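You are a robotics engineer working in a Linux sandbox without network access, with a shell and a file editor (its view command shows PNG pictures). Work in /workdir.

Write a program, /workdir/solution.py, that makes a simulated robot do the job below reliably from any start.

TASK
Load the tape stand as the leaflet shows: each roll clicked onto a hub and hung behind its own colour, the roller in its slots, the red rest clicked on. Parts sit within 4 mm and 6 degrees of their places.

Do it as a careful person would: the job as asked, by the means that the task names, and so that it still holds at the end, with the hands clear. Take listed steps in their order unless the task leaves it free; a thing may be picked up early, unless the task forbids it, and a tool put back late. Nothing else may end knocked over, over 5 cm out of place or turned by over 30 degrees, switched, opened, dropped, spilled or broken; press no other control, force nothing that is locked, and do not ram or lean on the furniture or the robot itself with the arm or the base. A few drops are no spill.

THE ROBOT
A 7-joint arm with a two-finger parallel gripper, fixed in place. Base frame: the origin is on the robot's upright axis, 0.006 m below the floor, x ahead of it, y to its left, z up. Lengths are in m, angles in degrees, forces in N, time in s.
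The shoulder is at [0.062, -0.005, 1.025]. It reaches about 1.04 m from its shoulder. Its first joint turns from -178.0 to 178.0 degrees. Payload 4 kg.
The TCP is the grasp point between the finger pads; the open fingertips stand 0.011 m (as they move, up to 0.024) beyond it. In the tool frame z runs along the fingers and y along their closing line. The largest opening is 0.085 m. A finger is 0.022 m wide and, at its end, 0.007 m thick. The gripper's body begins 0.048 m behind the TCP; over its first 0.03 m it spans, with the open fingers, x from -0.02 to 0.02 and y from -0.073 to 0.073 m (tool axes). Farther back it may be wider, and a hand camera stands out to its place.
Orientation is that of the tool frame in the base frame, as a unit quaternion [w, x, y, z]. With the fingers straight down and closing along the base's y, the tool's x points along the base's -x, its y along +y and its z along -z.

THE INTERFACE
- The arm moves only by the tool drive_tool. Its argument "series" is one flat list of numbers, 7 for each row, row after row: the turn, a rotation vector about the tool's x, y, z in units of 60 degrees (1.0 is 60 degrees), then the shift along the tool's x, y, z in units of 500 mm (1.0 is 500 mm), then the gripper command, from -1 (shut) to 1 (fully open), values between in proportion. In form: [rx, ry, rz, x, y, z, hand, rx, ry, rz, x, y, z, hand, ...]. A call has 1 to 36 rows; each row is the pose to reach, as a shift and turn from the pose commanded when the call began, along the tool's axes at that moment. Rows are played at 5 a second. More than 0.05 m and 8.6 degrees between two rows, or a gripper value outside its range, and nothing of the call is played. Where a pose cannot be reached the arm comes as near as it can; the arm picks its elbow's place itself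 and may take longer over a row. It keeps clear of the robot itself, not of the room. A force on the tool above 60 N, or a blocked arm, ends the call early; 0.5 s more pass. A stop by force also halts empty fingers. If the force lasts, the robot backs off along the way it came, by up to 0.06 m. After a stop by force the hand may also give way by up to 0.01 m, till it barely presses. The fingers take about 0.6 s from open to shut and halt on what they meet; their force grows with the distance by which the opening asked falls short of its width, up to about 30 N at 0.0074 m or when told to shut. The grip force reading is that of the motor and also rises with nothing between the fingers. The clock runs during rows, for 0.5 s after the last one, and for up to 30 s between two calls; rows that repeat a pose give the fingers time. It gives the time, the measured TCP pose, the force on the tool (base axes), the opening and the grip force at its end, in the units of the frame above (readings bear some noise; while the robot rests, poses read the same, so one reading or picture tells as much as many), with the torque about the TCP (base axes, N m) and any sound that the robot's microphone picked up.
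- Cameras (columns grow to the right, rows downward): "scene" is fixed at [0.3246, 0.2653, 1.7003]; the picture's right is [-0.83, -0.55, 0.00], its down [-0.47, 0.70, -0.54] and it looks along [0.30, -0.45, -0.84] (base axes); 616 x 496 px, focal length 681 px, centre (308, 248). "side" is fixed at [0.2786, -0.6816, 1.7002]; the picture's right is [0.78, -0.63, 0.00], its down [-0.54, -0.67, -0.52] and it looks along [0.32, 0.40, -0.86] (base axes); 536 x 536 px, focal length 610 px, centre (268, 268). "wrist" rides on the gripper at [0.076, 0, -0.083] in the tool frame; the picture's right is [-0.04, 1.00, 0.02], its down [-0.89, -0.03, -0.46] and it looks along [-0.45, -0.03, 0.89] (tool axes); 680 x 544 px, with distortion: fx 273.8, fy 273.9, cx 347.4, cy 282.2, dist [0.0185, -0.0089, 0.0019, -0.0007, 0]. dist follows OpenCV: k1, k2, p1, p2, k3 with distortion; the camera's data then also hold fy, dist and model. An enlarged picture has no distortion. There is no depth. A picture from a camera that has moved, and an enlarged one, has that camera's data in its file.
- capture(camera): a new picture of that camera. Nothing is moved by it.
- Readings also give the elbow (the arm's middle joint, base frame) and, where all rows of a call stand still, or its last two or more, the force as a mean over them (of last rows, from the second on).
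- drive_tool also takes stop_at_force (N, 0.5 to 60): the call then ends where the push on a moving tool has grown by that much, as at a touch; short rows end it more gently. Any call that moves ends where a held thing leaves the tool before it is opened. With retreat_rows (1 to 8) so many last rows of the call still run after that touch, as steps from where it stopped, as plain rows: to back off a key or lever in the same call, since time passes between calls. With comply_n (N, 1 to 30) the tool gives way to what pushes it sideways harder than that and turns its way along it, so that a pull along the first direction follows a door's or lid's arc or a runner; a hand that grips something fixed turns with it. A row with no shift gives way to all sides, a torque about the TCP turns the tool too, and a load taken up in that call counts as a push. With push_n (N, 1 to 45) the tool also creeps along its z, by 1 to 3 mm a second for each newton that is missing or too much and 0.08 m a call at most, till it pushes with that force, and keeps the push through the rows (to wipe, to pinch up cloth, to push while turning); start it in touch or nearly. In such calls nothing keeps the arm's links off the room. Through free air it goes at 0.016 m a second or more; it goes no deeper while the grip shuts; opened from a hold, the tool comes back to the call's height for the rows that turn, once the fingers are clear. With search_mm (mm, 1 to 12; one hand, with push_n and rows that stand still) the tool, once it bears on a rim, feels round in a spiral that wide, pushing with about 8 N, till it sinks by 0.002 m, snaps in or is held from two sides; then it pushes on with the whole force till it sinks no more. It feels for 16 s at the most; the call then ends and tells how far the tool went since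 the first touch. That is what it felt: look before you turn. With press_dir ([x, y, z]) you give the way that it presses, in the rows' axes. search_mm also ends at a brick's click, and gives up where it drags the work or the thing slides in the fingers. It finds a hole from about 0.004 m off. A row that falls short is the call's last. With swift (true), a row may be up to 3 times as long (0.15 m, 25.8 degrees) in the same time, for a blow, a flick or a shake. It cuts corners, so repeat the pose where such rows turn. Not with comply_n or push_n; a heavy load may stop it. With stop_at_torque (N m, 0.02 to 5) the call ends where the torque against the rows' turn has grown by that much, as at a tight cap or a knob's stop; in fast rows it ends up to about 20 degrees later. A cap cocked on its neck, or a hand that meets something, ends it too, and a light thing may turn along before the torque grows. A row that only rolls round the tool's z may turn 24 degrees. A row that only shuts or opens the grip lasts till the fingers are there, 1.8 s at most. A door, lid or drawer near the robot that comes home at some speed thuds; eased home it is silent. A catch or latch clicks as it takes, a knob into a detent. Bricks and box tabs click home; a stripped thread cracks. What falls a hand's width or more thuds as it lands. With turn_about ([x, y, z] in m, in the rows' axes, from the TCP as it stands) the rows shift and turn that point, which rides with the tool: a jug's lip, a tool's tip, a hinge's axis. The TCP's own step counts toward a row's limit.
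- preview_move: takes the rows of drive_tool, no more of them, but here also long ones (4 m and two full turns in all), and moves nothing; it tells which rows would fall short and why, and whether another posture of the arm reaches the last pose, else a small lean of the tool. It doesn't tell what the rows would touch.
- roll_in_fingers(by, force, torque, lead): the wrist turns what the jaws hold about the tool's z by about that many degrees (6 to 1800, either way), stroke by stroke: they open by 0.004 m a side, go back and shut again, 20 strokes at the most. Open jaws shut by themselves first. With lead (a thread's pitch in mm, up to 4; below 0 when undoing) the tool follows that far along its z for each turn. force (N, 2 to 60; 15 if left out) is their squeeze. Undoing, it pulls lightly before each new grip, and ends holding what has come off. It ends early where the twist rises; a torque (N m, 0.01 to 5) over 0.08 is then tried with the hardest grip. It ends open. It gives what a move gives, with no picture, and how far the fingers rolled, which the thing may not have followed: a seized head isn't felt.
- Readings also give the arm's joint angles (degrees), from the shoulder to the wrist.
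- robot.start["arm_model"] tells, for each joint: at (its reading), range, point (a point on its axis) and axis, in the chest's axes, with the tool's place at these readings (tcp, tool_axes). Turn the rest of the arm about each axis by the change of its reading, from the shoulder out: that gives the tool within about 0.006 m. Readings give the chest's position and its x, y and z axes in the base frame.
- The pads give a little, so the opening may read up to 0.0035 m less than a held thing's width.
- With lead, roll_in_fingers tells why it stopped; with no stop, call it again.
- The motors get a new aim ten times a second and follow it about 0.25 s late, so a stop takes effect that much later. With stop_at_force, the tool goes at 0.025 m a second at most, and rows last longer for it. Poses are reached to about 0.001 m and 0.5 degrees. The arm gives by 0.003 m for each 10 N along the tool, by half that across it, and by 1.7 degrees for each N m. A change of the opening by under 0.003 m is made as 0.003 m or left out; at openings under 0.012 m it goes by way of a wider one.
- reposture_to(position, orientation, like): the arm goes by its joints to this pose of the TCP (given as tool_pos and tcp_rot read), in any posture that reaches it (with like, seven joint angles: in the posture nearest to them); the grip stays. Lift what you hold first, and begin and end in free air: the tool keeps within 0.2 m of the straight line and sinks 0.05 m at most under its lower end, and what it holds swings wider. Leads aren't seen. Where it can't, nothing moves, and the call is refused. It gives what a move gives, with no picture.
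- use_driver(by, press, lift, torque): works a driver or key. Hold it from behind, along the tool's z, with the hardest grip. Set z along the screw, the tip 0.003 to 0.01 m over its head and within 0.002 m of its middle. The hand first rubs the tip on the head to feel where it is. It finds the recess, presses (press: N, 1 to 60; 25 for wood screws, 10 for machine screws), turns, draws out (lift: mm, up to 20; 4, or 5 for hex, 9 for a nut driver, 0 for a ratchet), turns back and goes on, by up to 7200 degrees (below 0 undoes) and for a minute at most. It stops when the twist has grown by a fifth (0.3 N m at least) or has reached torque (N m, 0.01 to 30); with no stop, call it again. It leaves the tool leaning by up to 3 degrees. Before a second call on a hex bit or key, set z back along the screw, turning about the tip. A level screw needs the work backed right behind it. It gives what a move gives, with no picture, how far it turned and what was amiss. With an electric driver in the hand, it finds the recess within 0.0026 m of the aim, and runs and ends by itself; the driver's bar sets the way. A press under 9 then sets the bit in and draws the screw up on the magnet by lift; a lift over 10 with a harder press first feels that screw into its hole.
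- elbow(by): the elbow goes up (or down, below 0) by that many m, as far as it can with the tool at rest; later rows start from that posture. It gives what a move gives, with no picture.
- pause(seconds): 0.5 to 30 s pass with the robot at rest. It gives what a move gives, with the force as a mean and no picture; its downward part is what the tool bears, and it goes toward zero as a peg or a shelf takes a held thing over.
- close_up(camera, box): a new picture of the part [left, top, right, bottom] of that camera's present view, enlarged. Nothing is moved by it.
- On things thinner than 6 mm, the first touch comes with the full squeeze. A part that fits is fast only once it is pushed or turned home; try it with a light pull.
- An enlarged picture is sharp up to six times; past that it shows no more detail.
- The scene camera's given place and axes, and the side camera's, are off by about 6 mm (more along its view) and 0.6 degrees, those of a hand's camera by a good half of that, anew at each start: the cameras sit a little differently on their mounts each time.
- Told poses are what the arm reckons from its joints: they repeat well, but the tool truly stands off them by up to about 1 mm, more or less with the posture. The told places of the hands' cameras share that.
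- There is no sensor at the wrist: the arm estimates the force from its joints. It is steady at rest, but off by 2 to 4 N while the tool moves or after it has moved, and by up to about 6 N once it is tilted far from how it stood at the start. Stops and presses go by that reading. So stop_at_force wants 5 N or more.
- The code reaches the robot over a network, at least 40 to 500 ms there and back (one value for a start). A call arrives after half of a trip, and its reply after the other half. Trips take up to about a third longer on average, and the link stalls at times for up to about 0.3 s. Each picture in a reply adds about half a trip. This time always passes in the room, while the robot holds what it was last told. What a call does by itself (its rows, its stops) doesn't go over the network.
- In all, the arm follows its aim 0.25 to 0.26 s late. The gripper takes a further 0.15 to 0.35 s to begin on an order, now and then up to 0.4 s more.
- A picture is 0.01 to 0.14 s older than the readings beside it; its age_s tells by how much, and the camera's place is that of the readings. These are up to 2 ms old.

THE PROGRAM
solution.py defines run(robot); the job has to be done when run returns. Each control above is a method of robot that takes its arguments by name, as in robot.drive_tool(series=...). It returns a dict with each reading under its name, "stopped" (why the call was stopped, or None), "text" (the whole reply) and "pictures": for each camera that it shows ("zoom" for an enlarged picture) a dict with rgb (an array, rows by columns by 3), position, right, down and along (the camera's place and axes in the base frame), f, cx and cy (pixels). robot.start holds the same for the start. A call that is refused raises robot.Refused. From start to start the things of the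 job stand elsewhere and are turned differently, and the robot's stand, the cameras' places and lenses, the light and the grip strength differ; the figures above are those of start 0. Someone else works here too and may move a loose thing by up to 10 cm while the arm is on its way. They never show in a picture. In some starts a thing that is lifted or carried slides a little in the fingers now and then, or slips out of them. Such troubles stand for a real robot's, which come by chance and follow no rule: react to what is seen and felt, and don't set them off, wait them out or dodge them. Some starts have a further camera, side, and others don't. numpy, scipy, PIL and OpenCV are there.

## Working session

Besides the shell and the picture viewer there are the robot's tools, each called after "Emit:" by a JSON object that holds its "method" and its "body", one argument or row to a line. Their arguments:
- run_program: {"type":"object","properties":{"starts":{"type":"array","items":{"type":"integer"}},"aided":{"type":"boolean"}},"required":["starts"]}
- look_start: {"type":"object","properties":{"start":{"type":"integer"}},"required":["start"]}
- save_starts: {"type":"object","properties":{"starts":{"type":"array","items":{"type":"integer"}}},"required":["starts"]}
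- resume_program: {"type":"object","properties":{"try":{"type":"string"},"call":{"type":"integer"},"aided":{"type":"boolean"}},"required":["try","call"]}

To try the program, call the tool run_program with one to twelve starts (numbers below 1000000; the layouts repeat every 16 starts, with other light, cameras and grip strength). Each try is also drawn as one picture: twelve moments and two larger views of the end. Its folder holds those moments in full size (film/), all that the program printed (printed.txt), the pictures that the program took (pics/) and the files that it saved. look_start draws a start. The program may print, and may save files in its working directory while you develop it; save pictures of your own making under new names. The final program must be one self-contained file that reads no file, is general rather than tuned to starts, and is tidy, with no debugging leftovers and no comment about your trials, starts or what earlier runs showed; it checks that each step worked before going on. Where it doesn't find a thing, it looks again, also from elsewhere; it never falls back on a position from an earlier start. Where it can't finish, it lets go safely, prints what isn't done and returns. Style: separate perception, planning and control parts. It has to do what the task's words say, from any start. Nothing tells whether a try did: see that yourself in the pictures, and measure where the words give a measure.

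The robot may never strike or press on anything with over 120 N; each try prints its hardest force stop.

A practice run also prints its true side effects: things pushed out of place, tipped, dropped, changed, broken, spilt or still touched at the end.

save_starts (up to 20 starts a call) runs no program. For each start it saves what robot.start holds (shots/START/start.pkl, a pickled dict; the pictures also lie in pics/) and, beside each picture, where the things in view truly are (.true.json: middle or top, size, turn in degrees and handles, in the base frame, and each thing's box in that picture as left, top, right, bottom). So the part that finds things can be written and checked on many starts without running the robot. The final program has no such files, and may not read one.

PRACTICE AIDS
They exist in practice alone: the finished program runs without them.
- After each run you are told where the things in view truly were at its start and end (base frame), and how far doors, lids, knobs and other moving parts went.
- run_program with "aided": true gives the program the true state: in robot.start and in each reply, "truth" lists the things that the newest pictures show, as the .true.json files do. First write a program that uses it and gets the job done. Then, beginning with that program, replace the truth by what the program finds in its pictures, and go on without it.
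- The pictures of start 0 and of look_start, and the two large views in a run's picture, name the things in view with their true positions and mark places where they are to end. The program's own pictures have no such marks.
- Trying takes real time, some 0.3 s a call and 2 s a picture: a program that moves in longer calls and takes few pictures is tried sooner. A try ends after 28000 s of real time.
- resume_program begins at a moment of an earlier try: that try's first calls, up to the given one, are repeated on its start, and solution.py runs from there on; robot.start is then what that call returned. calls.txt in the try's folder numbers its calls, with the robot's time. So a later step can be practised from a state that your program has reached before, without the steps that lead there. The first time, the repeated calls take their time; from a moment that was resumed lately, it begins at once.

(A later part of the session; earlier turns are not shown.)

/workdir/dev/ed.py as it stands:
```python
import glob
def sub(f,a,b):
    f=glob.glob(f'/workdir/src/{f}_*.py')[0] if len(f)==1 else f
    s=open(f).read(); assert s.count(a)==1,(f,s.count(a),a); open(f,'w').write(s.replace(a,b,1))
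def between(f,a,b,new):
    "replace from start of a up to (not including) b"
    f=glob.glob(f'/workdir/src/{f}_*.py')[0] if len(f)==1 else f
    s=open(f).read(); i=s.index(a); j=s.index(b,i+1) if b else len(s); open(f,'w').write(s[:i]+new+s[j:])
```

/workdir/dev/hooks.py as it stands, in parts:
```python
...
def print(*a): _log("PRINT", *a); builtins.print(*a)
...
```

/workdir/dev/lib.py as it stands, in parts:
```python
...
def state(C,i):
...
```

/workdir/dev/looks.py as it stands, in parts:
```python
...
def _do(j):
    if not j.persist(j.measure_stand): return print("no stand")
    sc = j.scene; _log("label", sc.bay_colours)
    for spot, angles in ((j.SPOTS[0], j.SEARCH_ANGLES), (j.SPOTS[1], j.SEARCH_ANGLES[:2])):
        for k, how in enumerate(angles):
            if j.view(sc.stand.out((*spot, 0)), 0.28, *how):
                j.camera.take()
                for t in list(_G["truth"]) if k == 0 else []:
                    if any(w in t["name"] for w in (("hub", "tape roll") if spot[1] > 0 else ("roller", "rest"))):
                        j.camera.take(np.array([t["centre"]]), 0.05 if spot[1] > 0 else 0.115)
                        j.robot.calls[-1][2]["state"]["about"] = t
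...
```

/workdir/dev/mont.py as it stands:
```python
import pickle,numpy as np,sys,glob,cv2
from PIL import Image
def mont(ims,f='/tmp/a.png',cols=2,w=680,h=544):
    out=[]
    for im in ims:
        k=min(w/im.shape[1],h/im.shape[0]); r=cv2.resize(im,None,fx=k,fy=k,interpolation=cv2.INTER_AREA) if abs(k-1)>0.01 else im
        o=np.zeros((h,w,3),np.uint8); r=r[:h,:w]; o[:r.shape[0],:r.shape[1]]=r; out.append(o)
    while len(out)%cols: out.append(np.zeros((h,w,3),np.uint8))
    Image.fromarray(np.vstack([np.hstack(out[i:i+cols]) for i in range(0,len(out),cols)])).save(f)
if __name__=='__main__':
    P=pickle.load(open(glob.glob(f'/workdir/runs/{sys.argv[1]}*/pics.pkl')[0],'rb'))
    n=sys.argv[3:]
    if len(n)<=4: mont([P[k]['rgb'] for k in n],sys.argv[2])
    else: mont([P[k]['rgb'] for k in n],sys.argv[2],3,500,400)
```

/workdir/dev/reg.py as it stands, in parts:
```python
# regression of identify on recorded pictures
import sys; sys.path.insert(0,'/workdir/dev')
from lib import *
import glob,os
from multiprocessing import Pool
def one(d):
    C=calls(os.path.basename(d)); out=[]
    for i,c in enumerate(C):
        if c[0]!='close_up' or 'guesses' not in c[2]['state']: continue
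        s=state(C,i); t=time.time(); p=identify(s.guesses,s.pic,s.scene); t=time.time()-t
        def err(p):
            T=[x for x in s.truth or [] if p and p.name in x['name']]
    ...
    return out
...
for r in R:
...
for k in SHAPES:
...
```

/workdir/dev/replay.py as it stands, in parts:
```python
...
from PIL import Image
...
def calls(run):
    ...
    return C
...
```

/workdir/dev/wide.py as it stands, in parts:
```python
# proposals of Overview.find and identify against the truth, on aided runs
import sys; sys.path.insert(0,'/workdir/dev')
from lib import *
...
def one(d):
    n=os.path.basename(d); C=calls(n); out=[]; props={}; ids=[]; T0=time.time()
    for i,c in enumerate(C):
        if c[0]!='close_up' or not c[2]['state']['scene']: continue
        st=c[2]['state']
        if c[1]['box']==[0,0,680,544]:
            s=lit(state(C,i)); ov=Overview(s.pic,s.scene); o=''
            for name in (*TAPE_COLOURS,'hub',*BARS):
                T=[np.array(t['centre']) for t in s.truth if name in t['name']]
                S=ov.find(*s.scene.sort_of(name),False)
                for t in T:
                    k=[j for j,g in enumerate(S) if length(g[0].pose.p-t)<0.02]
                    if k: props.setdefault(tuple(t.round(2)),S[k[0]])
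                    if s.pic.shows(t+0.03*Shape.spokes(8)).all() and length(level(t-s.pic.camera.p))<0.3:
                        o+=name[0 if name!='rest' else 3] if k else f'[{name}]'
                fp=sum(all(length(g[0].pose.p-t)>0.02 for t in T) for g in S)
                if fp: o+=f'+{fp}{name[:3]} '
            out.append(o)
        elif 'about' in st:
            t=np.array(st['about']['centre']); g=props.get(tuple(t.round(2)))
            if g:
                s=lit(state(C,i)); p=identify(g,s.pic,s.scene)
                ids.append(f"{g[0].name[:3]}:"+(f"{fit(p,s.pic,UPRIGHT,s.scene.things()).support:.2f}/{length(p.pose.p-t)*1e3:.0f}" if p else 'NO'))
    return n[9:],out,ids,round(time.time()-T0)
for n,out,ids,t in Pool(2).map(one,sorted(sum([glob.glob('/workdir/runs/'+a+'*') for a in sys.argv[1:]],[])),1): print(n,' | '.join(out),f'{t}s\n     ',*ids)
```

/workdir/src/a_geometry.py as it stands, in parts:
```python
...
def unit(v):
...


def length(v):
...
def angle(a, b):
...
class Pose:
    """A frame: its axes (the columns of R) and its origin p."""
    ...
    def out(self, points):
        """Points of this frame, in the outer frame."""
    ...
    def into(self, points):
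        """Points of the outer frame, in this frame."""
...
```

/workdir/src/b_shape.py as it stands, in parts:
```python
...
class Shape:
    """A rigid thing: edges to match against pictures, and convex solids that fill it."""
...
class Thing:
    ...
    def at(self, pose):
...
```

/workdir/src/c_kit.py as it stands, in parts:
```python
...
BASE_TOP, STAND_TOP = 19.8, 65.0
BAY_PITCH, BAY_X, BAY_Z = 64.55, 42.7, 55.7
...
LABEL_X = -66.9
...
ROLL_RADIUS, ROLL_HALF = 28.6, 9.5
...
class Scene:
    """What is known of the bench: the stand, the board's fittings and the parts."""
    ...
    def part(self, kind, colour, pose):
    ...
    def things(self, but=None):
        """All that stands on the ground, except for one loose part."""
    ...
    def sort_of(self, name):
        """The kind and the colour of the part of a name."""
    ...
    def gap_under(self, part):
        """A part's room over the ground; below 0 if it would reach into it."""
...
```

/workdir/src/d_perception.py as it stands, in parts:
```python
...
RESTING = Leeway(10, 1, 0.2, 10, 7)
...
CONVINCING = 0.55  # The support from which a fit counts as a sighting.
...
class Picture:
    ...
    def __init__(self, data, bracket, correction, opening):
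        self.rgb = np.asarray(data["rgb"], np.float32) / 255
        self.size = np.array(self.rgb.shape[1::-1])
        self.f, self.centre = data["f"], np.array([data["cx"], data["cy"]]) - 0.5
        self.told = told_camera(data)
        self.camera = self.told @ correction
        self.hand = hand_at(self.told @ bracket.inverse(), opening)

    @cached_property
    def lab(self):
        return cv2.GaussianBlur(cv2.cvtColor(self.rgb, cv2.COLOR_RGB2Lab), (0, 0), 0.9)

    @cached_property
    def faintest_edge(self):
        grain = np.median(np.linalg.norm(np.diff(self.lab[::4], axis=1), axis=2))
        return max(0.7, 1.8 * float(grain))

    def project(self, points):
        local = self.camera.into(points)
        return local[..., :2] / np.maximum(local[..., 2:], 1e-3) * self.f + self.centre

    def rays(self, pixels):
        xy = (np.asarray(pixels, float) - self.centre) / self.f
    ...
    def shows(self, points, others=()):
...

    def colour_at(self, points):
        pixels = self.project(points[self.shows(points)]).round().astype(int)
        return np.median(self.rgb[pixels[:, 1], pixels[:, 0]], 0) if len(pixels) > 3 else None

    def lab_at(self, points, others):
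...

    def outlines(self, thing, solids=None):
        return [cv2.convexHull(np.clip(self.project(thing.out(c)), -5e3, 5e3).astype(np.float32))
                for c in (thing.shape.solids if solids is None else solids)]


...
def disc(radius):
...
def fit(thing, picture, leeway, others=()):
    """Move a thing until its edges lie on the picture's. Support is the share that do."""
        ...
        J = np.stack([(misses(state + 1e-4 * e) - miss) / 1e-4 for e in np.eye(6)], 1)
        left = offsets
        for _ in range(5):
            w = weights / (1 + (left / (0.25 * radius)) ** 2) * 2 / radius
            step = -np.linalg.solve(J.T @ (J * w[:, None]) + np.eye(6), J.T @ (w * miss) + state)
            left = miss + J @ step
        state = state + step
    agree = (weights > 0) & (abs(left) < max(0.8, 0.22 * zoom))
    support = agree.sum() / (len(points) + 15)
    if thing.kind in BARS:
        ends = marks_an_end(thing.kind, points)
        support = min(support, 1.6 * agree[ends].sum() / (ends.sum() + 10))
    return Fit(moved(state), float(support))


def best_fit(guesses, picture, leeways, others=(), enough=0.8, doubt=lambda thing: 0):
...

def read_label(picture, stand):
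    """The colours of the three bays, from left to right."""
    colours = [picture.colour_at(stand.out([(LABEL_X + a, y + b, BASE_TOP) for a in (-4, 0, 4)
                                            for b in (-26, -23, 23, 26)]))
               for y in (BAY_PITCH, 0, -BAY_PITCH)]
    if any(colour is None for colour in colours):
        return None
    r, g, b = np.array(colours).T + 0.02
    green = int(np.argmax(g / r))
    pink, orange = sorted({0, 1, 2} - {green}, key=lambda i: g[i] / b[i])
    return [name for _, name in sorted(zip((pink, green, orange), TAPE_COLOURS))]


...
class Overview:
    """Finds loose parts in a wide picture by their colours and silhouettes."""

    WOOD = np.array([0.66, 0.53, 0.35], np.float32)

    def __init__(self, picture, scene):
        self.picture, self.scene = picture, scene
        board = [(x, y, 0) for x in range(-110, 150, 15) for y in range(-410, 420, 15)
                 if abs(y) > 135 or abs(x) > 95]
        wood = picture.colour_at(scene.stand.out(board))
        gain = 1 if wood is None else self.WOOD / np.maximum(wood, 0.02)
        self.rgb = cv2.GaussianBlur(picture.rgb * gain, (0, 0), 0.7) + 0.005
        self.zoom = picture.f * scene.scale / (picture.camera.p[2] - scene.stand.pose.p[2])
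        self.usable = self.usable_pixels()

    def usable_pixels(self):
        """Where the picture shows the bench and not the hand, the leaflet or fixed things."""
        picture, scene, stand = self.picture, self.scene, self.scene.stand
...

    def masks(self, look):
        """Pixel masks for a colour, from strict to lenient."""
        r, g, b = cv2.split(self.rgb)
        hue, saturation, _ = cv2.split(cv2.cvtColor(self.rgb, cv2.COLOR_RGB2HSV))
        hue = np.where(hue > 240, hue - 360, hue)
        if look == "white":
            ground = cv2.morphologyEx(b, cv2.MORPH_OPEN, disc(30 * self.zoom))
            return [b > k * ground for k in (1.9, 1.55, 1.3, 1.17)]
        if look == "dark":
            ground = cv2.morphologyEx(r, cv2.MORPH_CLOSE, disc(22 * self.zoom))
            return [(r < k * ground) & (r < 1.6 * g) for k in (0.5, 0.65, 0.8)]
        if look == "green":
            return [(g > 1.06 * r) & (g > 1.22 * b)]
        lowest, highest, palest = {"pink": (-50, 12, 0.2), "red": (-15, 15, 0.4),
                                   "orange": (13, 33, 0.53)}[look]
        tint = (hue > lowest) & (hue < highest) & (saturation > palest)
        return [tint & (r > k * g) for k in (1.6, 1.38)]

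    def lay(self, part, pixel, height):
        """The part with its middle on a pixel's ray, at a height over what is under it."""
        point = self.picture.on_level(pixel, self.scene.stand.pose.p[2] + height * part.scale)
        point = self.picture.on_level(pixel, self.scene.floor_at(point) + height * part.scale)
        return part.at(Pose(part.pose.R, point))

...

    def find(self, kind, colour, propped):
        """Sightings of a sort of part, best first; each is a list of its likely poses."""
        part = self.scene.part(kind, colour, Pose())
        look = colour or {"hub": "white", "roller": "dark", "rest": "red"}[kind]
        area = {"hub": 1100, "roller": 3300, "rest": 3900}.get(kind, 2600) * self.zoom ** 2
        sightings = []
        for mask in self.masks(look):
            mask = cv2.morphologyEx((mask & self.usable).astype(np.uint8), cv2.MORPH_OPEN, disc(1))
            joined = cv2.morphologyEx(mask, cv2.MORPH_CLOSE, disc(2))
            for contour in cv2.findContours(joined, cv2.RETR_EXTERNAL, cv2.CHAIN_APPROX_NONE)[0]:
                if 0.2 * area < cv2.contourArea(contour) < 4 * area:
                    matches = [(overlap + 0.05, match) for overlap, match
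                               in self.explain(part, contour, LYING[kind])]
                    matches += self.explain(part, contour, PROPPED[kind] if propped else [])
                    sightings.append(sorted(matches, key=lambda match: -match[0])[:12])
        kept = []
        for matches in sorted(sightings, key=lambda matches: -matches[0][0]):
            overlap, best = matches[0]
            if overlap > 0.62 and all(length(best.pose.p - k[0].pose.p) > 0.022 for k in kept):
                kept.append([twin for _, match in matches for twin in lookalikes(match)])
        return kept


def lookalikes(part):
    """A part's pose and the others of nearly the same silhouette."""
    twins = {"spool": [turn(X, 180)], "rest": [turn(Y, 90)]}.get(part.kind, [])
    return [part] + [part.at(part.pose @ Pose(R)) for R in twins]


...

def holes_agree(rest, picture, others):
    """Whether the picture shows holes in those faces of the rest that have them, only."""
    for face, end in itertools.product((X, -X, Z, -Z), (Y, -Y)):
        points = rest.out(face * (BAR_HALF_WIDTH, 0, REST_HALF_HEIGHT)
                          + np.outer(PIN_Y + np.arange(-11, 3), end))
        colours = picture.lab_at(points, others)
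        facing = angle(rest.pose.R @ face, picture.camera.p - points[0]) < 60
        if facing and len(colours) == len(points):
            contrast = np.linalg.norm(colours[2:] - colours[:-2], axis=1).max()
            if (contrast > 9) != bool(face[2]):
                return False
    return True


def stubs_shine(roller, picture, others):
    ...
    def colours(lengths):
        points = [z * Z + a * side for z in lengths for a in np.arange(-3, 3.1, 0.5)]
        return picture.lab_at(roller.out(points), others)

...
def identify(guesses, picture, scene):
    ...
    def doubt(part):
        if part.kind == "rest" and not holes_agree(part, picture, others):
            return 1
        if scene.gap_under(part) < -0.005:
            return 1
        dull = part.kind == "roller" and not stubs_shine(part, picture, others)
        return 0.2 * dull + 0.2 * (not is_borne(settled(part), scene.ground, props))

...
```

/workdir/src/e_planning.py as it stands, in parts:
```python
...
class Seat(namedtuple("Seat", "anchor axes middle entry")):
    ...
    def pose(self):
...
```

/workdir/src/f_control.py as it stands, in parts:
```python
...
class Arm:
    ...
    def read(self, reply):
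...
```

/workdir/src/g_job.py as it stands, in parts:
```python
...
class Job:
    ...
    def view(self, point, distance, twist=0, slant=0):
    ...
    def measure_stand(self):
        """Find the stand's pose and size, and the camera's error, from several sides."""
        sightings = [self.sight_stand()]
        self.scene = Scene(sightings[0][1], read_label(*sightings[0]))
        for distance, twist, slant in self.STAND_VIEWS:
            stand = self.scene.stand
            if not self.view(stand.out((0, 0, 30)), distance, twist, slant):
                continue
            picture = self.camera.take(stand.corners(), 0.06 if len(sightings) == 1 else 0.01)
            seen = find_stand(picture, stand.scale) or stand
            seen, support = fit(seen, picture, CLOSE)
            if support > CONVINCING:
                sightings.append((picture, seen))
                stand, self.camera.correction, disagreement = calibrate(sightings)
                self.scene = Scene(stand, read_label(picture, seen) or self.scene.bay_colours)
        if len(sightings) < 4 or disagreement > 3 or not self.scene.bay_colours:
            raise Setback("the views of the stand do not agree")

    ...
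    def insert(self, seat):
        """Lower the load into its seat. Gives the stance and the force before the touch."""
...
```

View /tmp/a.png

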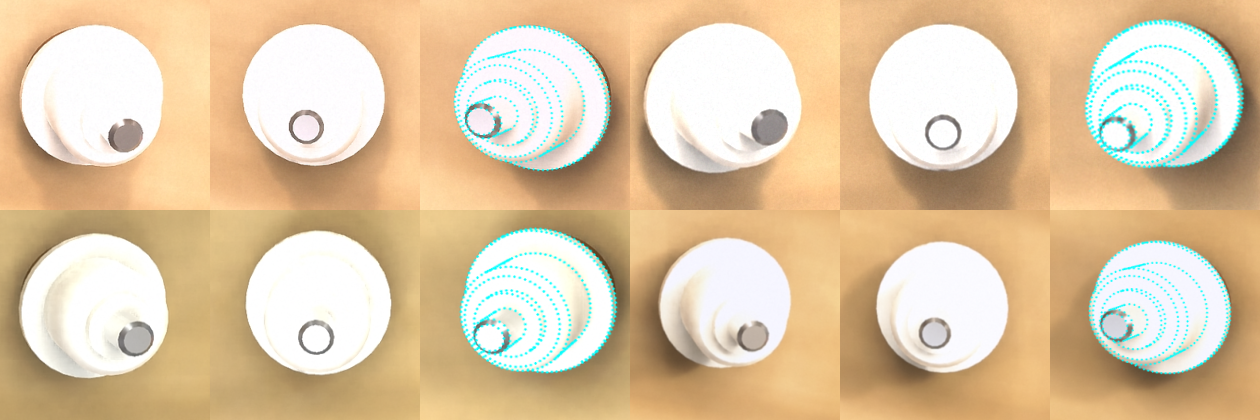

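```bash
cd /workdir && cp -r src /tmp/src_before_glare && cat > /tmp/e.py <<'EOF'
import sys; sys.path.insert(0,'/workdir/dev')
from ed import *
between('d','''    def colour_at(self''','''    def outlines(self''','''    def sample(self, image, points, others=()):
        """An image's values at those of some points that are in view."""
        columns, rows = self.project(points[self.shows(points, others)]).round().astype(int).T
        return image[rows, columns]

    def colour_at(self, points):
        colours = self.sample(self.rgb, points)
        return np.median(colours, 0) if len(colours) > 3 else None

''')
sub('d','''    def project(self, points):''','''    @cached_property
    def burnt_out(self):
        """Where the picture is too bright to show edges."""
        lightness = self.lab[..., 0]
        return lightness > max(85, np.percentile(lightness[::3, ::3], 99.5) - 3)

    def project(self, points):''')
sub('d','picture.lab_at(points, others)','picture.sample(picture.lab, points, others)')
sub('d','picture.lab_at(roller.out(points), others)','picture.sample(picture.lab, roller.out(points), others)')
sub('d','''    support = agree.sum() / (len(points) + 15)
''','''    excused = ~agree & picture.burnt_out[tuple(pixels.round().astype(int).T[::-1])]
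    support = agree.sum() / (len(points) - 0.6 * excused.sum() + 15)
''')
sub('d','''(ends.sum() + 10))
''','''(ends.sum() + 10))
    elif thing.kind == "roll":  # Seen edge-on, its long sides alone would fit any bar.
        support = min(support, np.linalg.eigvalsh(normals[agree].T @ normals[agree])[0] / 30)
''')
between('d','''    def masks(self, look):''','''    def lay(self''','''    def tinted(self, colour):
        """Pixel masks for a colour, from strict to lenient."""
        r, g, b = cv2.split(self.rgb)
        if colour == "green":
            return [(g > 1.06 * r) & (g > 1.22 * b)]
        hue, saturation, _ = cv2.split(cv2.cvtColor(self.rgb, cv2.COLOR_RGB2HSV))
        hue = np.where(hue > 240, hue - 360, hue)
        lowest, highest, palest = {"pink": (-50, 12, 0.12), "red": (-15, 18, 0.2),
                                   "orange": (13, 33, 0.5)}[colour]
        tint = (hue > lowest) & (hue < highest) & (saturation > palest)
        return [tint & (r > k * g) for k in (1.6, 1.38, 1.15)]

    @cached_property
    def pale(self):
        """Masks of what is paler than its surroundings: white things, and those in glare."""
        b = self.rgb[..., 2]
        ground = cv2.morphologyEx(b, cv2.MORPH_OPEN, disc(30 * self.zoom))
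        return [b > k * ground for k in (1.9, 1.55, 1.3, 1.17)]

    @cached_property
    def dark(self):
        """Masks of what is darker than its surroundings."""
        r = self.rgb[..., 0]
        ground = cv2.morphologyEx(r, cv2.MORPH_CLOSE, disc(22 * self.zoom))
        return [r < k * ground for k in (0.5, 0.65, 0.8)]

    @cached_property
    def cored(self):
        """Masks of roll-sized discs round the dark spots that could be a roll's core."""
        spots = (cv2.erode((mask & self.usable).view(np.uint8), disc(8 * self.zoom))
                 for mask in self.dark)
        return [cv2.dilate(spot, disc(22 * self.zoom)) > 0 for spot in spots]

    def masks(self, kind, colour):
        if kind == "hub":
            return self.pale
        if kind == "roller":
            return [mask & (self.rgb[..., 0] < 1.6 * self.rgb[..., 1]) for mask in self.dark]
        return self.tinted(colour or "red") + self.pale[2:] + (self.cored if kind == "roll" else [])

''')
between('d','''        look = colour or {"hub"''','''        area = {''','')
sub('d','self.masks(look):','self.masks(kind, colour):')
between('d','''        kept = []
''','''

def lookalikes''','''        return self.ranked([matches for matches in sightings if matches[0][0] > 0.62])

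    def ranked(self, sightings):
        """One sighting for each place, in the order of how well their silhouettes and edges
        fit. Rolls of another colour are left out."""
        scored, kept = [], []
        for matches in sightings:
            overlap, best = matches[0]
            others = self.scene.things(best)
            seen, support = fit(best, self.picture, RESTING, others)
            if not best.colour or tape_colour(seen, self.picture, others) == best.colour:
                scored.append((overlap + support, [match for _, match in matches]))
        for _, poses in sorted(scored, key=lambda entry: -entry[0]):
            if all(length(poses[0].pose.p - other[0].pose.p) > 0.022 for other in kept):
                kept.append([twin for part in poses for twin in lookalikes(part)])
        return kept
''')
sub('d','''def holes_agree(''','''def tape_colour(roll, picture, others):
    """The colour of a roll's tape, unless glare bleaches all that shows of it."""
    spokes, eye = Shape.spokes(48), roll.into(picture.camera.p)
    wall = ROLL_RADIUS * spokes[(spokes * unit(eye - ROLL_RADIUS * spokes)).sum(1) > 0.2]
    face = 24 * spokes + np.sign(eye[2]) * ROLL_HALF * Z
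    points = np.vstack([wall, face]) if abs(unit(eye)[2]) > 0.3 else wall
    r, g, b = picture.sample(picture.rgb, roll.out(points), others).T
    tints = (2 * r - g - b) / 2 + 1j * (g - b) * np.sqrt(3) / 2
    hues = np.angle(tints[abs(tints) > 0.06], deg=True)
    if len(hues) < 8:
        return None
    hue = np.median((hues + 120) % 360 - 120)
    return "pink" if hue < 11 else "orange" if hue < 75 else "green"


def holes_agree(''')
sub('d','''        if scene.gap_under(part) < -0.005:
''','''        if part.colour and tape_colour(part, picture, others) not in (part.colour, None):
            return 1
        if scene.gap_under(part) < -0.005:
''')
EOF
python /tmp/e.py; cd dev; export OMP_NUM_THREADS=1; sed -i 's/o+=name\[0 if name!=.rest. else 3\] if k else/o+=name[0 if name!="rest" else 3]+("" if k[0]<len(T) else f"#{k[0]}") if k else/; s/if fp: o+=.*/if fp and name in TAPE_COLOURS: o+=f"+{fp}"/' wide.py; python wide.py 020; cat > hues.py <<'EOF'
import sys; sys.path.insert(0,'/workdir/dev')
import lib
from lib import *
import os,inspect
src=open('/workdir/src/d_perception.py').read(); src=src[src.index('def tape_colour'):src.index('def holes_agree')]
exec(src.replace('return "pink" if','return hue or "pink" if').replace('def tape_colour','def hue_of').split('    return hue or')[0]+'    return hue')
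H={}
for d in sorted(sum([glob.glob('/workdir/runs/'+a+'*') for a in sys.argv[1:]],[])):
    n=os.path.basename(d); C=calls(n)
    for i,c in enumerate(C):
        if c[0]!='close_up': continue
        st=c[2]['state']
        if st.get('found') and st['found'][1]: s=state(C,i); p=s.found
        elif 'tape roll' in st.get('about',{}).get('name',''): s=state(C,i); p=fit(s.scene.part('roll',st['about']['name'].split()[0],Pose(p=st['about']['centre'])),s.pic,RESTING).thing
        else: continue
        h=hue_of(p,s.pic,s.scene.things(p)); H.setdefault((p.colour,p.kind),[]).append((999 if h is None else round(float(h)),n[9:],i))
for k,v in sorted(H.items()): v.sort(); print(k,len(v),v[:3],v[-5:])
EOF
python hues.py 012 013 014 020
```

```text
15 pgo+9hhh | pg+1o+6hhh | pgo+10hhh | +3+13rt | +2+3rt 64s
      hub:0.82/2 hub:0.75/2 hub:0.84/3 pin:0.95/1 gre:0.93/1 ora:0.94/1 rol:0.91/1 res:0.96/1
17 pgo+9hhh | pgo+11hhh | p+1g+1+11hhh | +1+6rt | +9rt 61s
      hub:0.78/5 hub:0.84/4 hub:0.84/5 pin:0.92/3 gre:0.93/3 ora:0.95/3 rol:0.87/1 res:0.97/2
2007 p+1g+1[orange]+7hhh | [pink]go+9hhh | [pink]+1g+1o+8hhh | +1+8rt | +10r[rest] 57s
      hub:0.73/3 hub:0.68/3 hub:0.78/2 pin:0.94/1 gre:0.95/1 rol:0.91/0 res:0.92/1
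2071 pg+1o+11hhh | pgo+8hhh | p+1g+2o+8hhh | +2+2+10rt | +1+6rt 63s
      hub:0.73/3 hub:0.71/3 hub:0.75/3 pin:0.93/1 gre:0.93/1 ora:0.92/0 rol:0.89/1 res:0.97/1
3007 pgo+7hhh | pg+1o+8hhh | pgo+8hhh | +2+11rt | +2+3rt 59s
      hub:0.85/3 hub:0.79/2 hub:0.83/3 pin:0.95/1 gre:0.93/1 ora:0.95/1 rol:0.91/1 res:0.95/1
3015 pg+2o+8hhh | pgo+7hhh | pgo+8hhh | +1+7rt | +9rt 57s
      hub:0.84/2 hub:0.81/2 hub:0.75/2 pin:0.95/1 gre:0.95/2 ora:0.94/1 rol:0.91/1 res:0.96/2
3022 pgo+8hhh | pgo+8hhh | p+1go+11hhh | +1+9rt | +4rt 60s
      hub:0.81/2 hub:0.81/2 hub:0.84/3 pin:0.94/1 gre:0.94/1 ora:0.94/1 rol:0.90/1 res:0.95/0
3032 pgo+6hhh | p+1go+13hhh | p+1go+9hhh | +1+6rt | +2+5rt 56s
      hub:0.63/4 hub:0.62/3 hub:0.70/4 pin:0.93/2 gre:0.92/2 ora:0.93/2 rol:0.87/2 res:0.97/2
3044 pgo+5hhh | pgo+5hhh | pg+2o+7hhh | +2+10rt | +6rt 56s
      hub:0.80/2 hub:0.70/2 hub:0.75/2 pin:0.93/1 gre:0.90/1 ora:0.93/1 rol:0.89/1 res:0.97/1
3046 p+1go+8hhh | pgo+10hhh | pg[orange]+10hhh | +3+7rt | +7r[rest] 56s
      hub:0.74/4 hub:0.70/4 hub:0.75/4 pin:0.94/2 gre:0.92/2 ora:0.94/2 rol:0.91/1 res:0.62/2
('green', 'roll') 72 [(96, '119', 27), (103, '105', 27), (106, '6', 26)] [(130, '110', 103), (132, '1', 28), (135, '1', 136), (137, '101', 27), (137, '101', 95)]
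('green', 'spool') 41 [(107, '105', 123), (109, '114', 124), (109, '117', 131)] [(127, '107', 118), (128, '1', 183), (130, '1', 189), (131, '1', 168), (136, '101', 125)]
('orange', 'roll') 69 [(15, '104', 27), (15, '104', 161), (15, '105', 151)] [(27, '122', 27), (27, '122', 180), (27, '3015', 31), (28, '3046', 30), (31, '2007', 30)]
('orange', 'spool') 31 [(17, '105', 194), (18, '105', 181), (18, '113', 187)] [(28, '101', 183), (28, '107', 177), (28, '5', 300), (29, '122', 210), (31, '121', 194)]
('pink', 'roll') 107 [(-48, '2007', 28), (-38, '110', 41), (-37, '110', 46)] [(1, '119', 237), (1, '119', 241), (1, '119', 254), (1, '119', 258), (2, '119', 168)]
('pink', 'spool') 49 [(-37, '110', 75), (-27, '1', 86), (-27, '108', 92)] [(5, '9', 196), (5, '9', 206), (5, '9', 216), (5, '9', 226), (5, '9', 236)]
```

```bash
cd /workdir/dev && cat > /tmp/t.py <<'EOF'
import sys; sys.path.insert(0,'/workdir/dev')
from lib import *
import os
ims=[]
for n,k,name in ((2007,0,'orange'),(2007,2,'pink'),(3046,2,'orange'),(2007,4,'rest'),(3046,4,'rest')):
    C=calls(f'020_start{n}'); W=[i for i,c in enumerate(C) if c[0]=='close_up' and c[2]['state']['scene'] and c[1]['box']==[0,0,680,544]]
    s=state(C,W[k]); ov=Overview(s.pic,s.scene); t=[np.array(t['centre']) for t in s.truth if name in t['name']][0]
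    x,y=s.pic.project(t).astype(int); x=max(x-190,0); y=max(y-130,0); cr=lambda a:a[y:y+260,x:x+380]
    M=ov.masks(*s.scene.sort_of(name))
    ims+=[cr((s.pic.rgb*255).astype(np.uint8)),cr((np.dstack(M[-3:])*200+ov.usable[...,None]*50).astype(np.uint8))]
mont(ims,cols=4,w=320,h=220)
EOF
python /tmp/t.py
```

```text
(no output)
```

View /tmp/a.png

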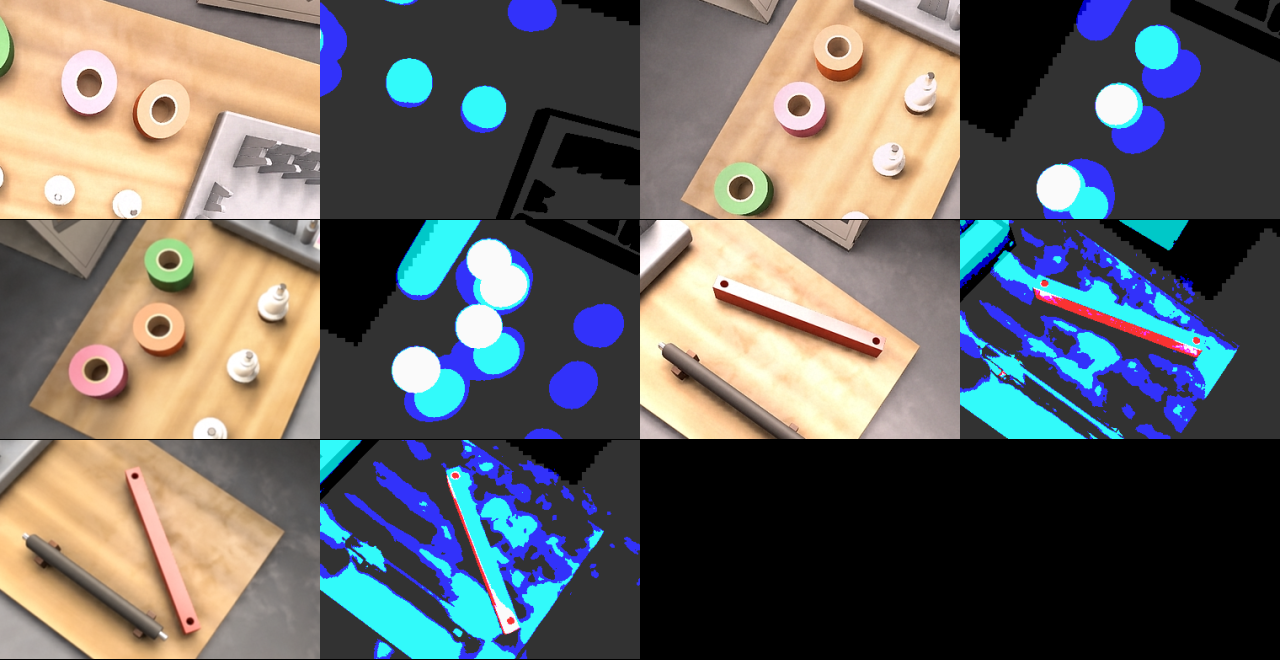

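```bash
cd /workdir && cat > /tmp/e.py <<'EOF'
import sys; sys.path.insert(0,'/workdir/dev')
from ed import *
between('d','''    def tinted(self, colour):''','''    def lay(self''','''    def masks(self, look):
        """Pixel masks for a colour, from strict to lenient."""
        r, g, b = cv2.split(self.rgb)
        if look == "white":
            ground = cv2.morphologyEx(b, cv2.MORPH_OPEN, disc(30 * self.zoom))
            return [b > k * ground for k in (1.9, 1.55, 1.3, 1.17)]
        if look == "black":
            return [mask & (r < 1.6 * g) for mask in self.dark]
        if look == "green":
            return [(g > 1.06 * r) & (g > 1.22 * b)]
        hue, saturation, _ = cv2.split(cv2.cvtColor(self.rgb, cv2.COLOR_RGB2HSV))
        hue = np.where(hue > 240, hue - 360, hue)
        return [(hue > lowest) & (hue < highest) & (saturation > palest) & (r > redness * g)
                for lowest, highest, palest, redness in self.TINTS[look]]

    @cached_property
    def dark(self):
        """Masks of what is darker than its surroundings."""
        r = self.rgb[..., 0]
        ground = cv2.morphologyEx(r, cv2.MORPH_CLOSE, disc(22 * self.zoom))
        return [r < k * ground for k in (0.5, 0.65, 0.8)]

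''')
sub('d','''    WOOD = np.array([0.66, 0.53, 0.35], np.float32)
''','''    WOOD = np.array([0.66, 0.53, 0.35], np.float32)

    # From strict to lenient: a range of hues, the least saturation, the least red over green.
    TINTS = {"pink": [(-50, 12, 0.2, 1.6), (-50, 12, 0.2, 1.38), (-60, 20, 0.1, 1.1)],
             "red": [(-15, 15, 0.4, 1.6), (-15, 15, 0.4, 1.38), (-15, 24, 0.15, 1.1)],
             "orange": [(13, 33, 0.53, 1.6), (13, 33, 0.53, 1.38), (13, 30, 0.4, 1.3)]}
''')
sub('d','''        area = {"hub": 1100''','''        look = colour or {"hub": "white", "roller": "black", "rest": "red"}[kind]
        area = {"hub": 1100''')
sub('d','''        sightings = []
        for mask in self.masks(kind, colour):''','''        sightings = list(self.round_cores(part)) if kind == "roll" else []
        for mask in self.masks(look):''')
sub('d','''    def find(self, kind, colour, propped):''','''    def round_cores(self, roll):
        """Flat rolls fitted round dark spots, since a core shows even where glare hides a colour."""
        for mask in self.dark:
            spots = cv2.erode((mask & self.usable).view(np.uint8), disc(8 * self.zoom))
            for pixel in cv2.connectedComponentsWithStats(spots)[3][1:]:
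                middle = self.lay(roll, pixel, 2 * ROLL_HALF).out(-ROLL_HALF * Z)
                seen, support = fit(roll.at(Pose(p=middle)), self.picture, RESTING)
                yield [(support, seen)]

    def find(self, kind, colour, propped):''')
sub('d','if matches[0][0] > 0.62])','if matches[0][0] > 0.4])')
sub('d','''            if not best.colour or tape_colour(seen, self.picture, others) == best.colour:
''','''            if best.colour and tape_colour(seen, self.picture, others) != best.colour:
                continue
            if overlap > 0.62 or support > CONVINCING:
''')
sub('d','hue < 11 else','hue < 10 else')
EOF
python /tmp/e.py; cd dev; export OMP_NUM_THREADS=1; python wide.py 020 | grep -v '^   '; echo GAIN1.3; GAIN=1.3 python wide.py 020 | cut -c1-110
```

```text
15 pgohhh | pgohhh | pgohhh | +1+1rt | rt 41s
17 pgohhh | pgohhh | pghhh | +1rt | rt 41s
2007 pgo+1hhh | pgo+1hhh | pgohhh | +1rt | +2rt 39s
2071 pgohhh | pgohhh | pgo+1hhh | +1+2rt | rt 45s
3007 pgohhh | pgohhh | pgohhh | +1+1rt | rt 38s
3015 pgohhh | pgohhh | pgohhh | +1+1rt | rt 40s
3022 pgohhh | pgohhh | pgohhh | +1+2rt | +1rt 39s
3032 pgohhh | pgohhh | pgohhh | +1rt | rt 41s
3044 pgohhh | pgohhh | pgohhh | +1+2rt | rt 42s
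3046 pgohhh | pgohhh | pgohhh | +1+1rt | rt 39s
GAIN1.3
15 pgohhh | pgohhh | pgohhh | +1+1rt | rt 44s
      hub:0.66/3 hub:0.56/2 hub:0.74/3 pin:0.95/1 gre:0.94/1 ora:0.95/1 rol:0.91/1 res:0.93/1
17 pgohhh | pgohhh | pghhh | +1rt | rt 45s
      hub:0.79/5 hub:0.80/4 hub:0.76/5 pin:0.92/3 gre:0.93/3 ora:0.94/3 rol:0.88/1 res:0.96/2
2007 [pink]go[hub]hh | [pink]g[orange][hub]h#10[hub] | pgoh#14hh | +5rt | +2rt 35s
      hub:0.61/3 hub:0.67/3 gre:0.95/1 ora:0.94/1 rol:0.90/0 res:0.89/1
2071 pgohhh | pgohhh | pgo+1hhh | +1+2rt | rt 42s
      hub:NO hub:NO hub:0.55/3 pin:0.93/1 gre:0.94/1 ora:0.90/0 rol:0.90/1 res:0.87/2
3007 pgo+1hhh | pgo+3hhh | pgo+1hhh | +1+1rt | rt 40s
      hub:0.76/3 hub:0.62/3 hub:0.73/3 pin:0.95/1 gre:0.93/1 ora:0.95/1 rol:0.91/1 res:0.95/1
3015 pgo+1hhh | pgo+1hhh | pgo+1hhh | +1+1rt | rt 40s
      hub:0.66/2 hub:0.61/2 hub:0.60/2 pin:0.93/1 gre:0.95/2 ora:0.94/1 rol:0.92/1 res:0.92/2
3022 pgohhh | pgohhh | pgohhh | +1+2rt | +2rt 37s
      hub:0.71/3 hub:0.61/2 hub:0.63/3 pin:0.95/1 gre:0.94/1 ora:0.95/1 rol:0.91/1 res:0.92/0
3032 pgohhh | pgohhh | pgohhh | +1rt | rt 38s
      hub:0.55/5 hub:NO hub:0.56/5 pin:0.93/2 gre:0.92/2 ora:0.93/2 rol:0.87/1 res:0.85/2
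3044 pgohhh | pgohhh | pgohhh | +2rt | rt 42s
      hub:0.61/2 hub:0.56/2 hub:0.58/3 pin:0.91/1 gre:0.90/1 ora:0.94/1 rol:0.89/1 res:0.89/1
3046 pgo+2hhh | p+1gohhh | pgo+3hhh | +2+1rt | +5rt 45s
      hub:0.67/5 hub:0.59/5 hub:0.60/5 pin:0.91/2 gre:0.92/2 ora:0.94/2 rol:0.91/1 res:0.55/2
```

```bash
cd /workdir && cat > /tmp/e.py <<'EOF'
import sys; sys.path.insert(0,'/workdir/dev')
from ed import *
sub('d','0.6 * excused.sum()','0.7 * excused.sum()')
between('d','def read_label(','    green = int(np.argmax','''def read_label(sightings):
    """The colours of the three bays, from left to right, from (picture, stand) pairs."""
    field = np.array([(LABEL_X + x, y, BASE_TOP) for x in (-4, 0, 4) for y in (-26, -23, 23, 26)])
    colours = [np.vstack([picture.sample(picture.rgb, stand.out(field + y * Y))
                          for picture, stand in sightings]) for y in (BAY_PITCH, 0, -BAY_PITCH)]
    if min(map(len, colours)) < 4:
        return None
    r, g, b = np.array([colour.mean(0) for colour in colours]).T + 0.02
''')
between('d','    def colour_at(','    def outlines(','')
sub('d','''        wood = picture.colour_at(scene.stand.out(board))
        gain = 1 if wood is None else self.WOOD / np.maximum(wood, 0.02)
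''','''        wood = picture.sample(picture.rgb, scene.stand.out(board))
        gain = self.WOOD / np.maximum(np.median(wood, 0), 0.02) if len(wood) > 3 else 1
''')
sub('d','"""Flat rolls fitted round dark spots, since a core shows even where glare hides a colour."""','"""Flat rolls fitted round dark spots: a core shows even where glare hides a colour."""')
sub('g','Scene(sightings[0][1], read_label(*sightings[0]))','Scene(sightings[0][1], read_label(sightings))')
sub('g','read_label(picture, seen) or self.scene.bay_colours)','read_label(sightings))')
EOF
python /tmp/e.py; cd dev; export OMP_NUM_THREADS=1; nproc; python reg.py 011 012 013 014 2>&1 | cut -c1-150 | head -70
```

```text
1
('011_start18', 29, 'hub', True, True, 4.127906309697463, 4.160838932117449, 0.480419397354126)
('011_start18', 30, 'hub', True, True, 4.317169578295844, 4.33241516407772, 1.089555025100708)
('011_start18', 264, 'rest', True, True, 4.116549771341932, 4.784688660358871, 0.37578797340393066)
('011_start23', 259, 'rest', True, False, 12.278223847566952, None, 5.243062496185303)
('011_start23', 262, 'rest', True, False, 14.345984524493684, None, 4.9542481899261475)
('011_start7', 291, 'roller', False, False, None, None, 8.484935998916626)
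('012_start1', 300, 'roller', False, False, None, None, 8.332913398742676)
('012_start1', 306, 'roller', True, True, 2.164599495534323, 4.537011875059143, 10.333720922470093)
('012_start12', 65, 'roll', True, True, 6.327421896729883, 2.047829236472534, 6.068629503250122)
('012_start12', 119, 'hub', True, True, 3.6295872322999037, 3.6295872322999037, 0.45125722885131836)
('012_start12', 202, 'spool', True, True, 1.572949652298445, 1.572949652298445, 17.997549057006836)
('012_start12', 242, 'hub', False, False, None, None, 5.273773908615112)
('012_start12', 243, 'hub', True, True, 3.541272425358744, 3.541272425358744, 0.5309553146362305)
('012_start12', 249, 'hub', False, False, None, None, 5.417559385299683)
('012_start12', 264, 'hub', False, False, None, None, 5.955289602279663)
('012_start12', 265, 'hub', False, False, None, None, 5.367175102233887)
('012_start12', 278, 'hub', True, True, 1.963307642425424, 1.963307642425424, 8.456241369247437)
('012_start12', 286, 'hub', False, False, None, None, 5.147053480148315)
('012_start12', 287, 'hub', False, False, None, None, 5.786408185958862)
('012_start12', 294, 'hub', False, False, None, None, 5.449594259262085)
('012_start12', 295, 'hub', False, False, None, None, 5.004497051239014)
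('012_start12', 302, 'hub', True, True, 1.8978435786576273, 1.8978435786576273, 8.113999605178833)
('012_start12', 310, 'hub', False, False, None, None, 5.3144690990448)
('012_start12', 311, 'hub', False, False, None, None, 5.790296792984009)
('012_start12', 313, 'hub', True, True, 3.7377843759405605, 3.7377843759405605, 0.20107507705688477)
('012_start12', 319, 'hub', False, False, None, None, 6.288426876068115)
('012_start12', 320, 'hub', False, False, None, None, 5.783390760421753)
('012_start3', 332, 'roller', True, False, 1185.1676975457187, None, 10.513540506362915)
('012_start3', 343, 'roller', True, False, 1179.436964148629, None, 9.579452991485596)
('012_start3', 354, 'roller', False, False, None, None, 7.630459547042847)
('012_start3', 361, 'roller', True, False, 1164.9452387059914, None, 10.15683364868164)
('012_start3', 372, 'roller', False, False, None, None, 7.8582563400268555)
('012_start3', 379, 'roller', False, False, None, None, 5.315830945968628)
('012_start3', 380, 'roller', True, True, 1167.1011614967583, 1190.1696559186953, 12.785972356796265)
('012_start3', 391, 'roller', False, False, None, None, 6.61564826965332)
('012_start3', 399, 'roller', True, False, 1172.3173884470846, None, 7.521299600601196)
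('012_start3', 410, 'roller', False, False, None, None, 5.37911581993103)
('012_start3', 417, 'roller', False, False, None, None, 5.162331819534302)
('012_start3', 418, 'roller', True, False, 1166.9578044948053, None, 7.959218502044678)
('012_start3', 424, 'roller', True, False, 1168.5046948756194, None, 2.8890721797943115)
('012_start3', 443, 'roller', True, False, 1177.5909640387874, None, 5.288837671279907)
('012_start3', 453, 'roller', True, False, 1187.1241970198712, None, 5.303864002227783)
('012_start3', 470, 'roller', True, False, 1167.5373495257254, None, 5.561631441116333)
('012_start3', 481, 'roller', True, False, 1178.4145246763414, None, 4.791308164596558)
('012_start3', 497, 'roller', True, False, 1172.0859541054042, None, 5.605908632278442)
('012_start3', 503, 'roller', True, False, 1173.008771515874, None, 1.983633279800415)
('012_start3', 506, 'roller', True, False, 1180.3883518887005, None, 2.375943899154663)
('012_start5', 345, 'roller', False, False, None, None, 11.38388705253601)
('012_start5', 396, 'rest', True, True, 0.689758883034941, 0.689758883034941, 5.530867576599121)
('012_start5', 425, 'rest', True, True, 12.022923621344528, 1.4516439121612184, 11.520087718963623)
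('012_start5', 442, 'rest', True, True, 11.91439173928781, 4.450136592398695, 9.525638341903687)
('012_start5', 472, 'rest', True, True, 11.905084235047989, 4.9709688484180985, 8.882551193237305)
('012_start5', 476, 'rest', True, True, 3.83802780636286, 3.83802780636286, 2.6326684951782227)
('012_start5', 502, 'rest', True, True, 11.95273525444949, 4.522184396875036, 8.451291561126709)
('012_start5', 532, 'rest', True, True, 4.911733780007348, 4.911733780007348, 9.125539779663086)
('012_start5', 561, 'rest', True, True, 5.474103182610073, 5.474103182610073, 8.48206877708435)
('012_start5', 590, 'rest', True, True, 11.902252936791372, 4.945866699476845, 9.846490621566772)
('012_start5', 607, 'rest', True, True, 4.789789803717883, 4.789789803717883, 7.780237436294556)
('012_start5', 636, 'rest', True, True, 12.332131818961315, 5.0505694233446246, 7.043664216995239)
('012_start6', 28, 'hub', True, True, 4.066651877806518, 4.066651877806518, 5.559561491012573)
('012_start6', 29, 'hub', True, True, 3.693189892508887, 3.693189892508887, 4.410116672515869)
('012_start6', 30, 'hub', True, True, 3.793232813558041, 3.793232813558041, 3.6622095108032227)
('012_start6', 219, 'spool', True, True, 2.790984965872282, 2.790984965872282, 27.112042903900146)
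('012_start6', 327, 'roller', False, False, None, None, 10.33114504814148)
('012_start9', 146, 'spool', True, False, 976.192289459044, None, 16.921640634536743)
('012_start9', 147, 'hub', True, True, 4.01304975791176, 4.01304975791176, 4.4601922035217285)
('012_start9', 158, 'spool', True, True, 977.7076708755684, 977.7076708755684, 14.593560695648193)
('012_start9', 168, 'spool', False, False, None, None, 17.261613130569458)
('012_start9', 175, 'spool', True, True, 991.3283944711956, 995.989074143098, 13.776978015899658)
('012_start9', 186, 'spool', True, True, 985.1971225547935, 985.1971225547935, 11.711523532867432)
```

```bash
cd /workdir && for s in 118 120 121 122 124; do echo == $s; grep -B7 -A4 Trying runs/014_start$s/log.txt | cut -c1-165; done
```

```text
== 118
[201 330s] seated True sup 0.92 [-0.  -0.4 -0. ] spool/orange [ 39.  -59.5  50.9] tilt 90.1 hd -90.1
[201 330s] === STEP roller
[206 336s] identify OK 2 sup 0.88 roller/ [ -52.  -258.8   12.7] tilt 90.0 hd 89.9 cpu 0.2
[207 336s] identify OK 4 sup 0.69 rest/ [  26.8 -287.2    7.2] tilt 90.0 hd 55.5 up 0.0 cpu 2.3
[207 336s] surveyed ['roller', 'rest'] cpu 3.2
[207 336s] plan_grip cost 0.1 tilt 10 camhd -84 hold [ 15.8   0.  -33.7] open 30 skew 0 q [-33.  63.  -0.  68.  11.  43. -59.] cpu 1.8
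[211 348s] identify no 7 sup 0.27 roller/ [ -51.5 -245.8   11.4] tilt 89.8 hd 90.0 cpu 1.6
[211 348s] PRINT Trying again: the roller is not where it was.
[211 348s] === STEP roller
[216 356s] identify OK 2 sup 0.88 roller/ [ -51.5 -206.2   13.6] tilt 90.0 hd 90.0 cpu 0.2
[216 356s] surveyed ['rest', 'roller'] cpu 0.9
[216 356s] plan_grip cost 0.1 tilt 10 camhd -84 hold [ 15.8   0.  -33.7] open 30 skew 0 q [-29.  60.  -0.  76.  13.  39. -65.] cpu 2.1
== 120
[118 184s] plan_grip cost 1.5 tilt 64 camhd -64 hold [-7.7  0.   3.8] open 73 skew 0 q [  32.   52.    0.   96.   71.   71. -146.] cpu 0.1
[124 196s] identify OK 1 sup 0.95 spool/green [-47.5 288.1  25.5] tilt 0.0 hd -1.3 cpu 0.9
[128 203s] feel [-0.  -0.7  0.3] 0.50deg F [-1.3  0.2  0.8]
[129 205s] closed 58.1 F [-0.6 -0.2  1.3]
[130 207s] plan_placing cost 0.9 tilt 35 camhd -77 hold [-7.7  0.   3.8] open 72 skew 0 q [-38.  61.  -0.  41. -36.  80. -37.] cpu 0.0
[135 217s] load sup 0.88 slid [-18.7   0.1   6.3] 18.1deg spool/green [ 43.1  19.5 105.1] tilt 73.9 hd -98.5 w 58.1 cpu 11.4
[135 217s] plan_placing None
[135 217s] PRINT Trying again: the green does not go into its seat as it is held.
[135 217s] plan_placing cost 0.1 tilt 16 camhd 2 hold [ 2.3  0.3 23.8] open 72 skew 0 q [ 2. 42.  0. 77.  1. 46. -1.] cpu 0.1
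[139 236s] load sup 0.94 slid [-0.3 -0.3 -0. ] 0.0deg spool/green [ 31.6 291.   68.3] tilt 30.0 hd -0.1 w 58.1 cpu 0.5
[141 241s] feel [ 0.3 -0.1  0.1] 0.47deg F [-0.8 -0.1 -0.2]
[143 244s] === STEP green
== 121
[30 56s] identify OK 5 sup 0.71 hub/ [-41.2 324.1  24.1] tilt 0.0 hd -154.3 cpu 1.8
[31 56s] identify OK 5 sup 0.56 hub/ [-41.1 172.2  24.2] tilt 0.0 hd -21.3 cpu 1.7
[32 56s] identify OK 5 sup 0.70 hub/ [-41.2 248.1  23.8] tilt 0.0 hd 9.2 cpu 2.0
[33 56s] identify no 2 sup -0.54 roller/ [-70.9  19.6  12.7] tilt 89.0 hd 89.7 cpu 0.5
[33 56s] surveyed ['pink', 'green', 'orange', 'hub', 'hub', 'hub'] cpu 9.9
[33 56s] plan_grip cost 0.1 tilt 0 camhd -15 hold [ 0.   0.  14.5] open 65 skew 0 q [  6.  71.   0.  37.   0.  72. -21.] cpu 0.0
[37 73s] identify no 1 sup 0.02 roll/pink [ 47.5 336.1   8.5] tilt 0.0 hd -170.1 cpu 0.2
[37 73s] PRINT Trying again: the pink is not where it was.
[37 73s] === STEP pink
[42 78s] identify OK 3 sup 0.94 roll/pink [ 98.2 327.6   8.5] tilt 0.0 hd 6.3 cpu 0.2
[42 78s] surveyed ['green', 'orange', 'hub', 'hub', 'hub', 'pink'] cpu 1.3
[42 78s] plan_grip cost 0.1 tilt 10 camhd 15 hold [-2.3  0.  16.1] open 65 skew 0 q [ 3. 70.  0. 38. -2. 62. 13.] cpu 0.0
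== 122
[84 136s] load sup 0.93 slid [0.5 0.5 0. ] 0.1deg spool/pink [39.9 59.6 51.8] tilt 89.7 hd -89.9 w 52.0 cpu 0.5
[87 140s] seated True sup 0.92 [ 1.1 -0.2  0.7] spool/pink [40.6 59.4 52.3] tilt 89.9 hd -90.2
[87 140s] === STEP green
[87 140s] plan_grip cost 0.0 tilt 10 camhd -0 hold [-2.3  0.  15.5] open 67 skew 0 q [ 32.  63.   0.  49.   6.  59. -34.] cpu 0.0
[93 146s] identify OK 1 sup 0.94 roll/green [ 47.8 339.5   8.8] tilt 0.0 hd 178.4 cpu 0.2
[97 153s] feel [0.1 0.3 0.3] 0.13deg F [-1.3 -1.  -1. ]
[98 154s] closed 0.0 F [-1.1 -1.3  0. ]
[100 158s] PRINT Trying again: the fingers did not get hold of the green.
[100 158s] === STEP green
[105 162s] identify OK 12 sup 0.92 roll/green [ 35.2 252.7   8.8] tilt 0.0 hd -15.8 cpu 0.2
[106 162s] identify no 2 sup -0.32 roller/ [162.8 123.7  -0.2] tilt 90.0 hd -101.6 cpu 0.4
[106 162s] surveyed ['orange', 'hub', 'hub', 'green'] cpu 1.4
== 124
[53 86s] feel [ 0.2 -0.1 -0.3] 0.32deg F [-0.5  1.   0.9]
[54 86s] load sup 0.84 slid [-0.1 -0.2  0.1] 0.1deg hub/ [-43.8 182.5  23.9] tilt 0.1 hd 144.6 w 23.7 cpu 0.4
[57 90s] seated True sup 0.90 [-0.4 -0.6  0.8] hub/ [-43.8 182.4  24.3] tilt 0.2 hd 177.8
[57 90s] plan_grip cost 0.0 tilt 10 camhd 30 hold [-2.2  0.  14.9] open 69 skew 0 q [21. 60.  0. 44. -2. 65.  9.] cpu 0.0
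[61 96s] identify OK 1 sup 0.95 roll/pink [ 82.5 353.1   9.1] tilt 0.0 hd 69.4 cpu 0.2
[65 102s] feel [-0.5  0.1  0.5] 0.16deg F [-1.4  1.1  0.7]
[66 104s] closed 0.0 F [-2.   0.6  1.4]
[68 107s] PRINT Trying again: the fingers did not get hold of the pink.
[68 107s] === STEP pink
[73 111s] identify OK 12 sup 0.93 roll/pink [ 29.9 349.2   9.1] tilt 0.0 hd 83.9 cpu 0.2
[74 111s] identify no 2 sup 0.05 roller/ [151.7 184.3   0.2] tilt 92.4 hd -89.4 cpu 0.5
[74 111s] surveyed ['green', 'orange', 'hub', 'hub', 'hub', 'pink'] cpu 2.5
```

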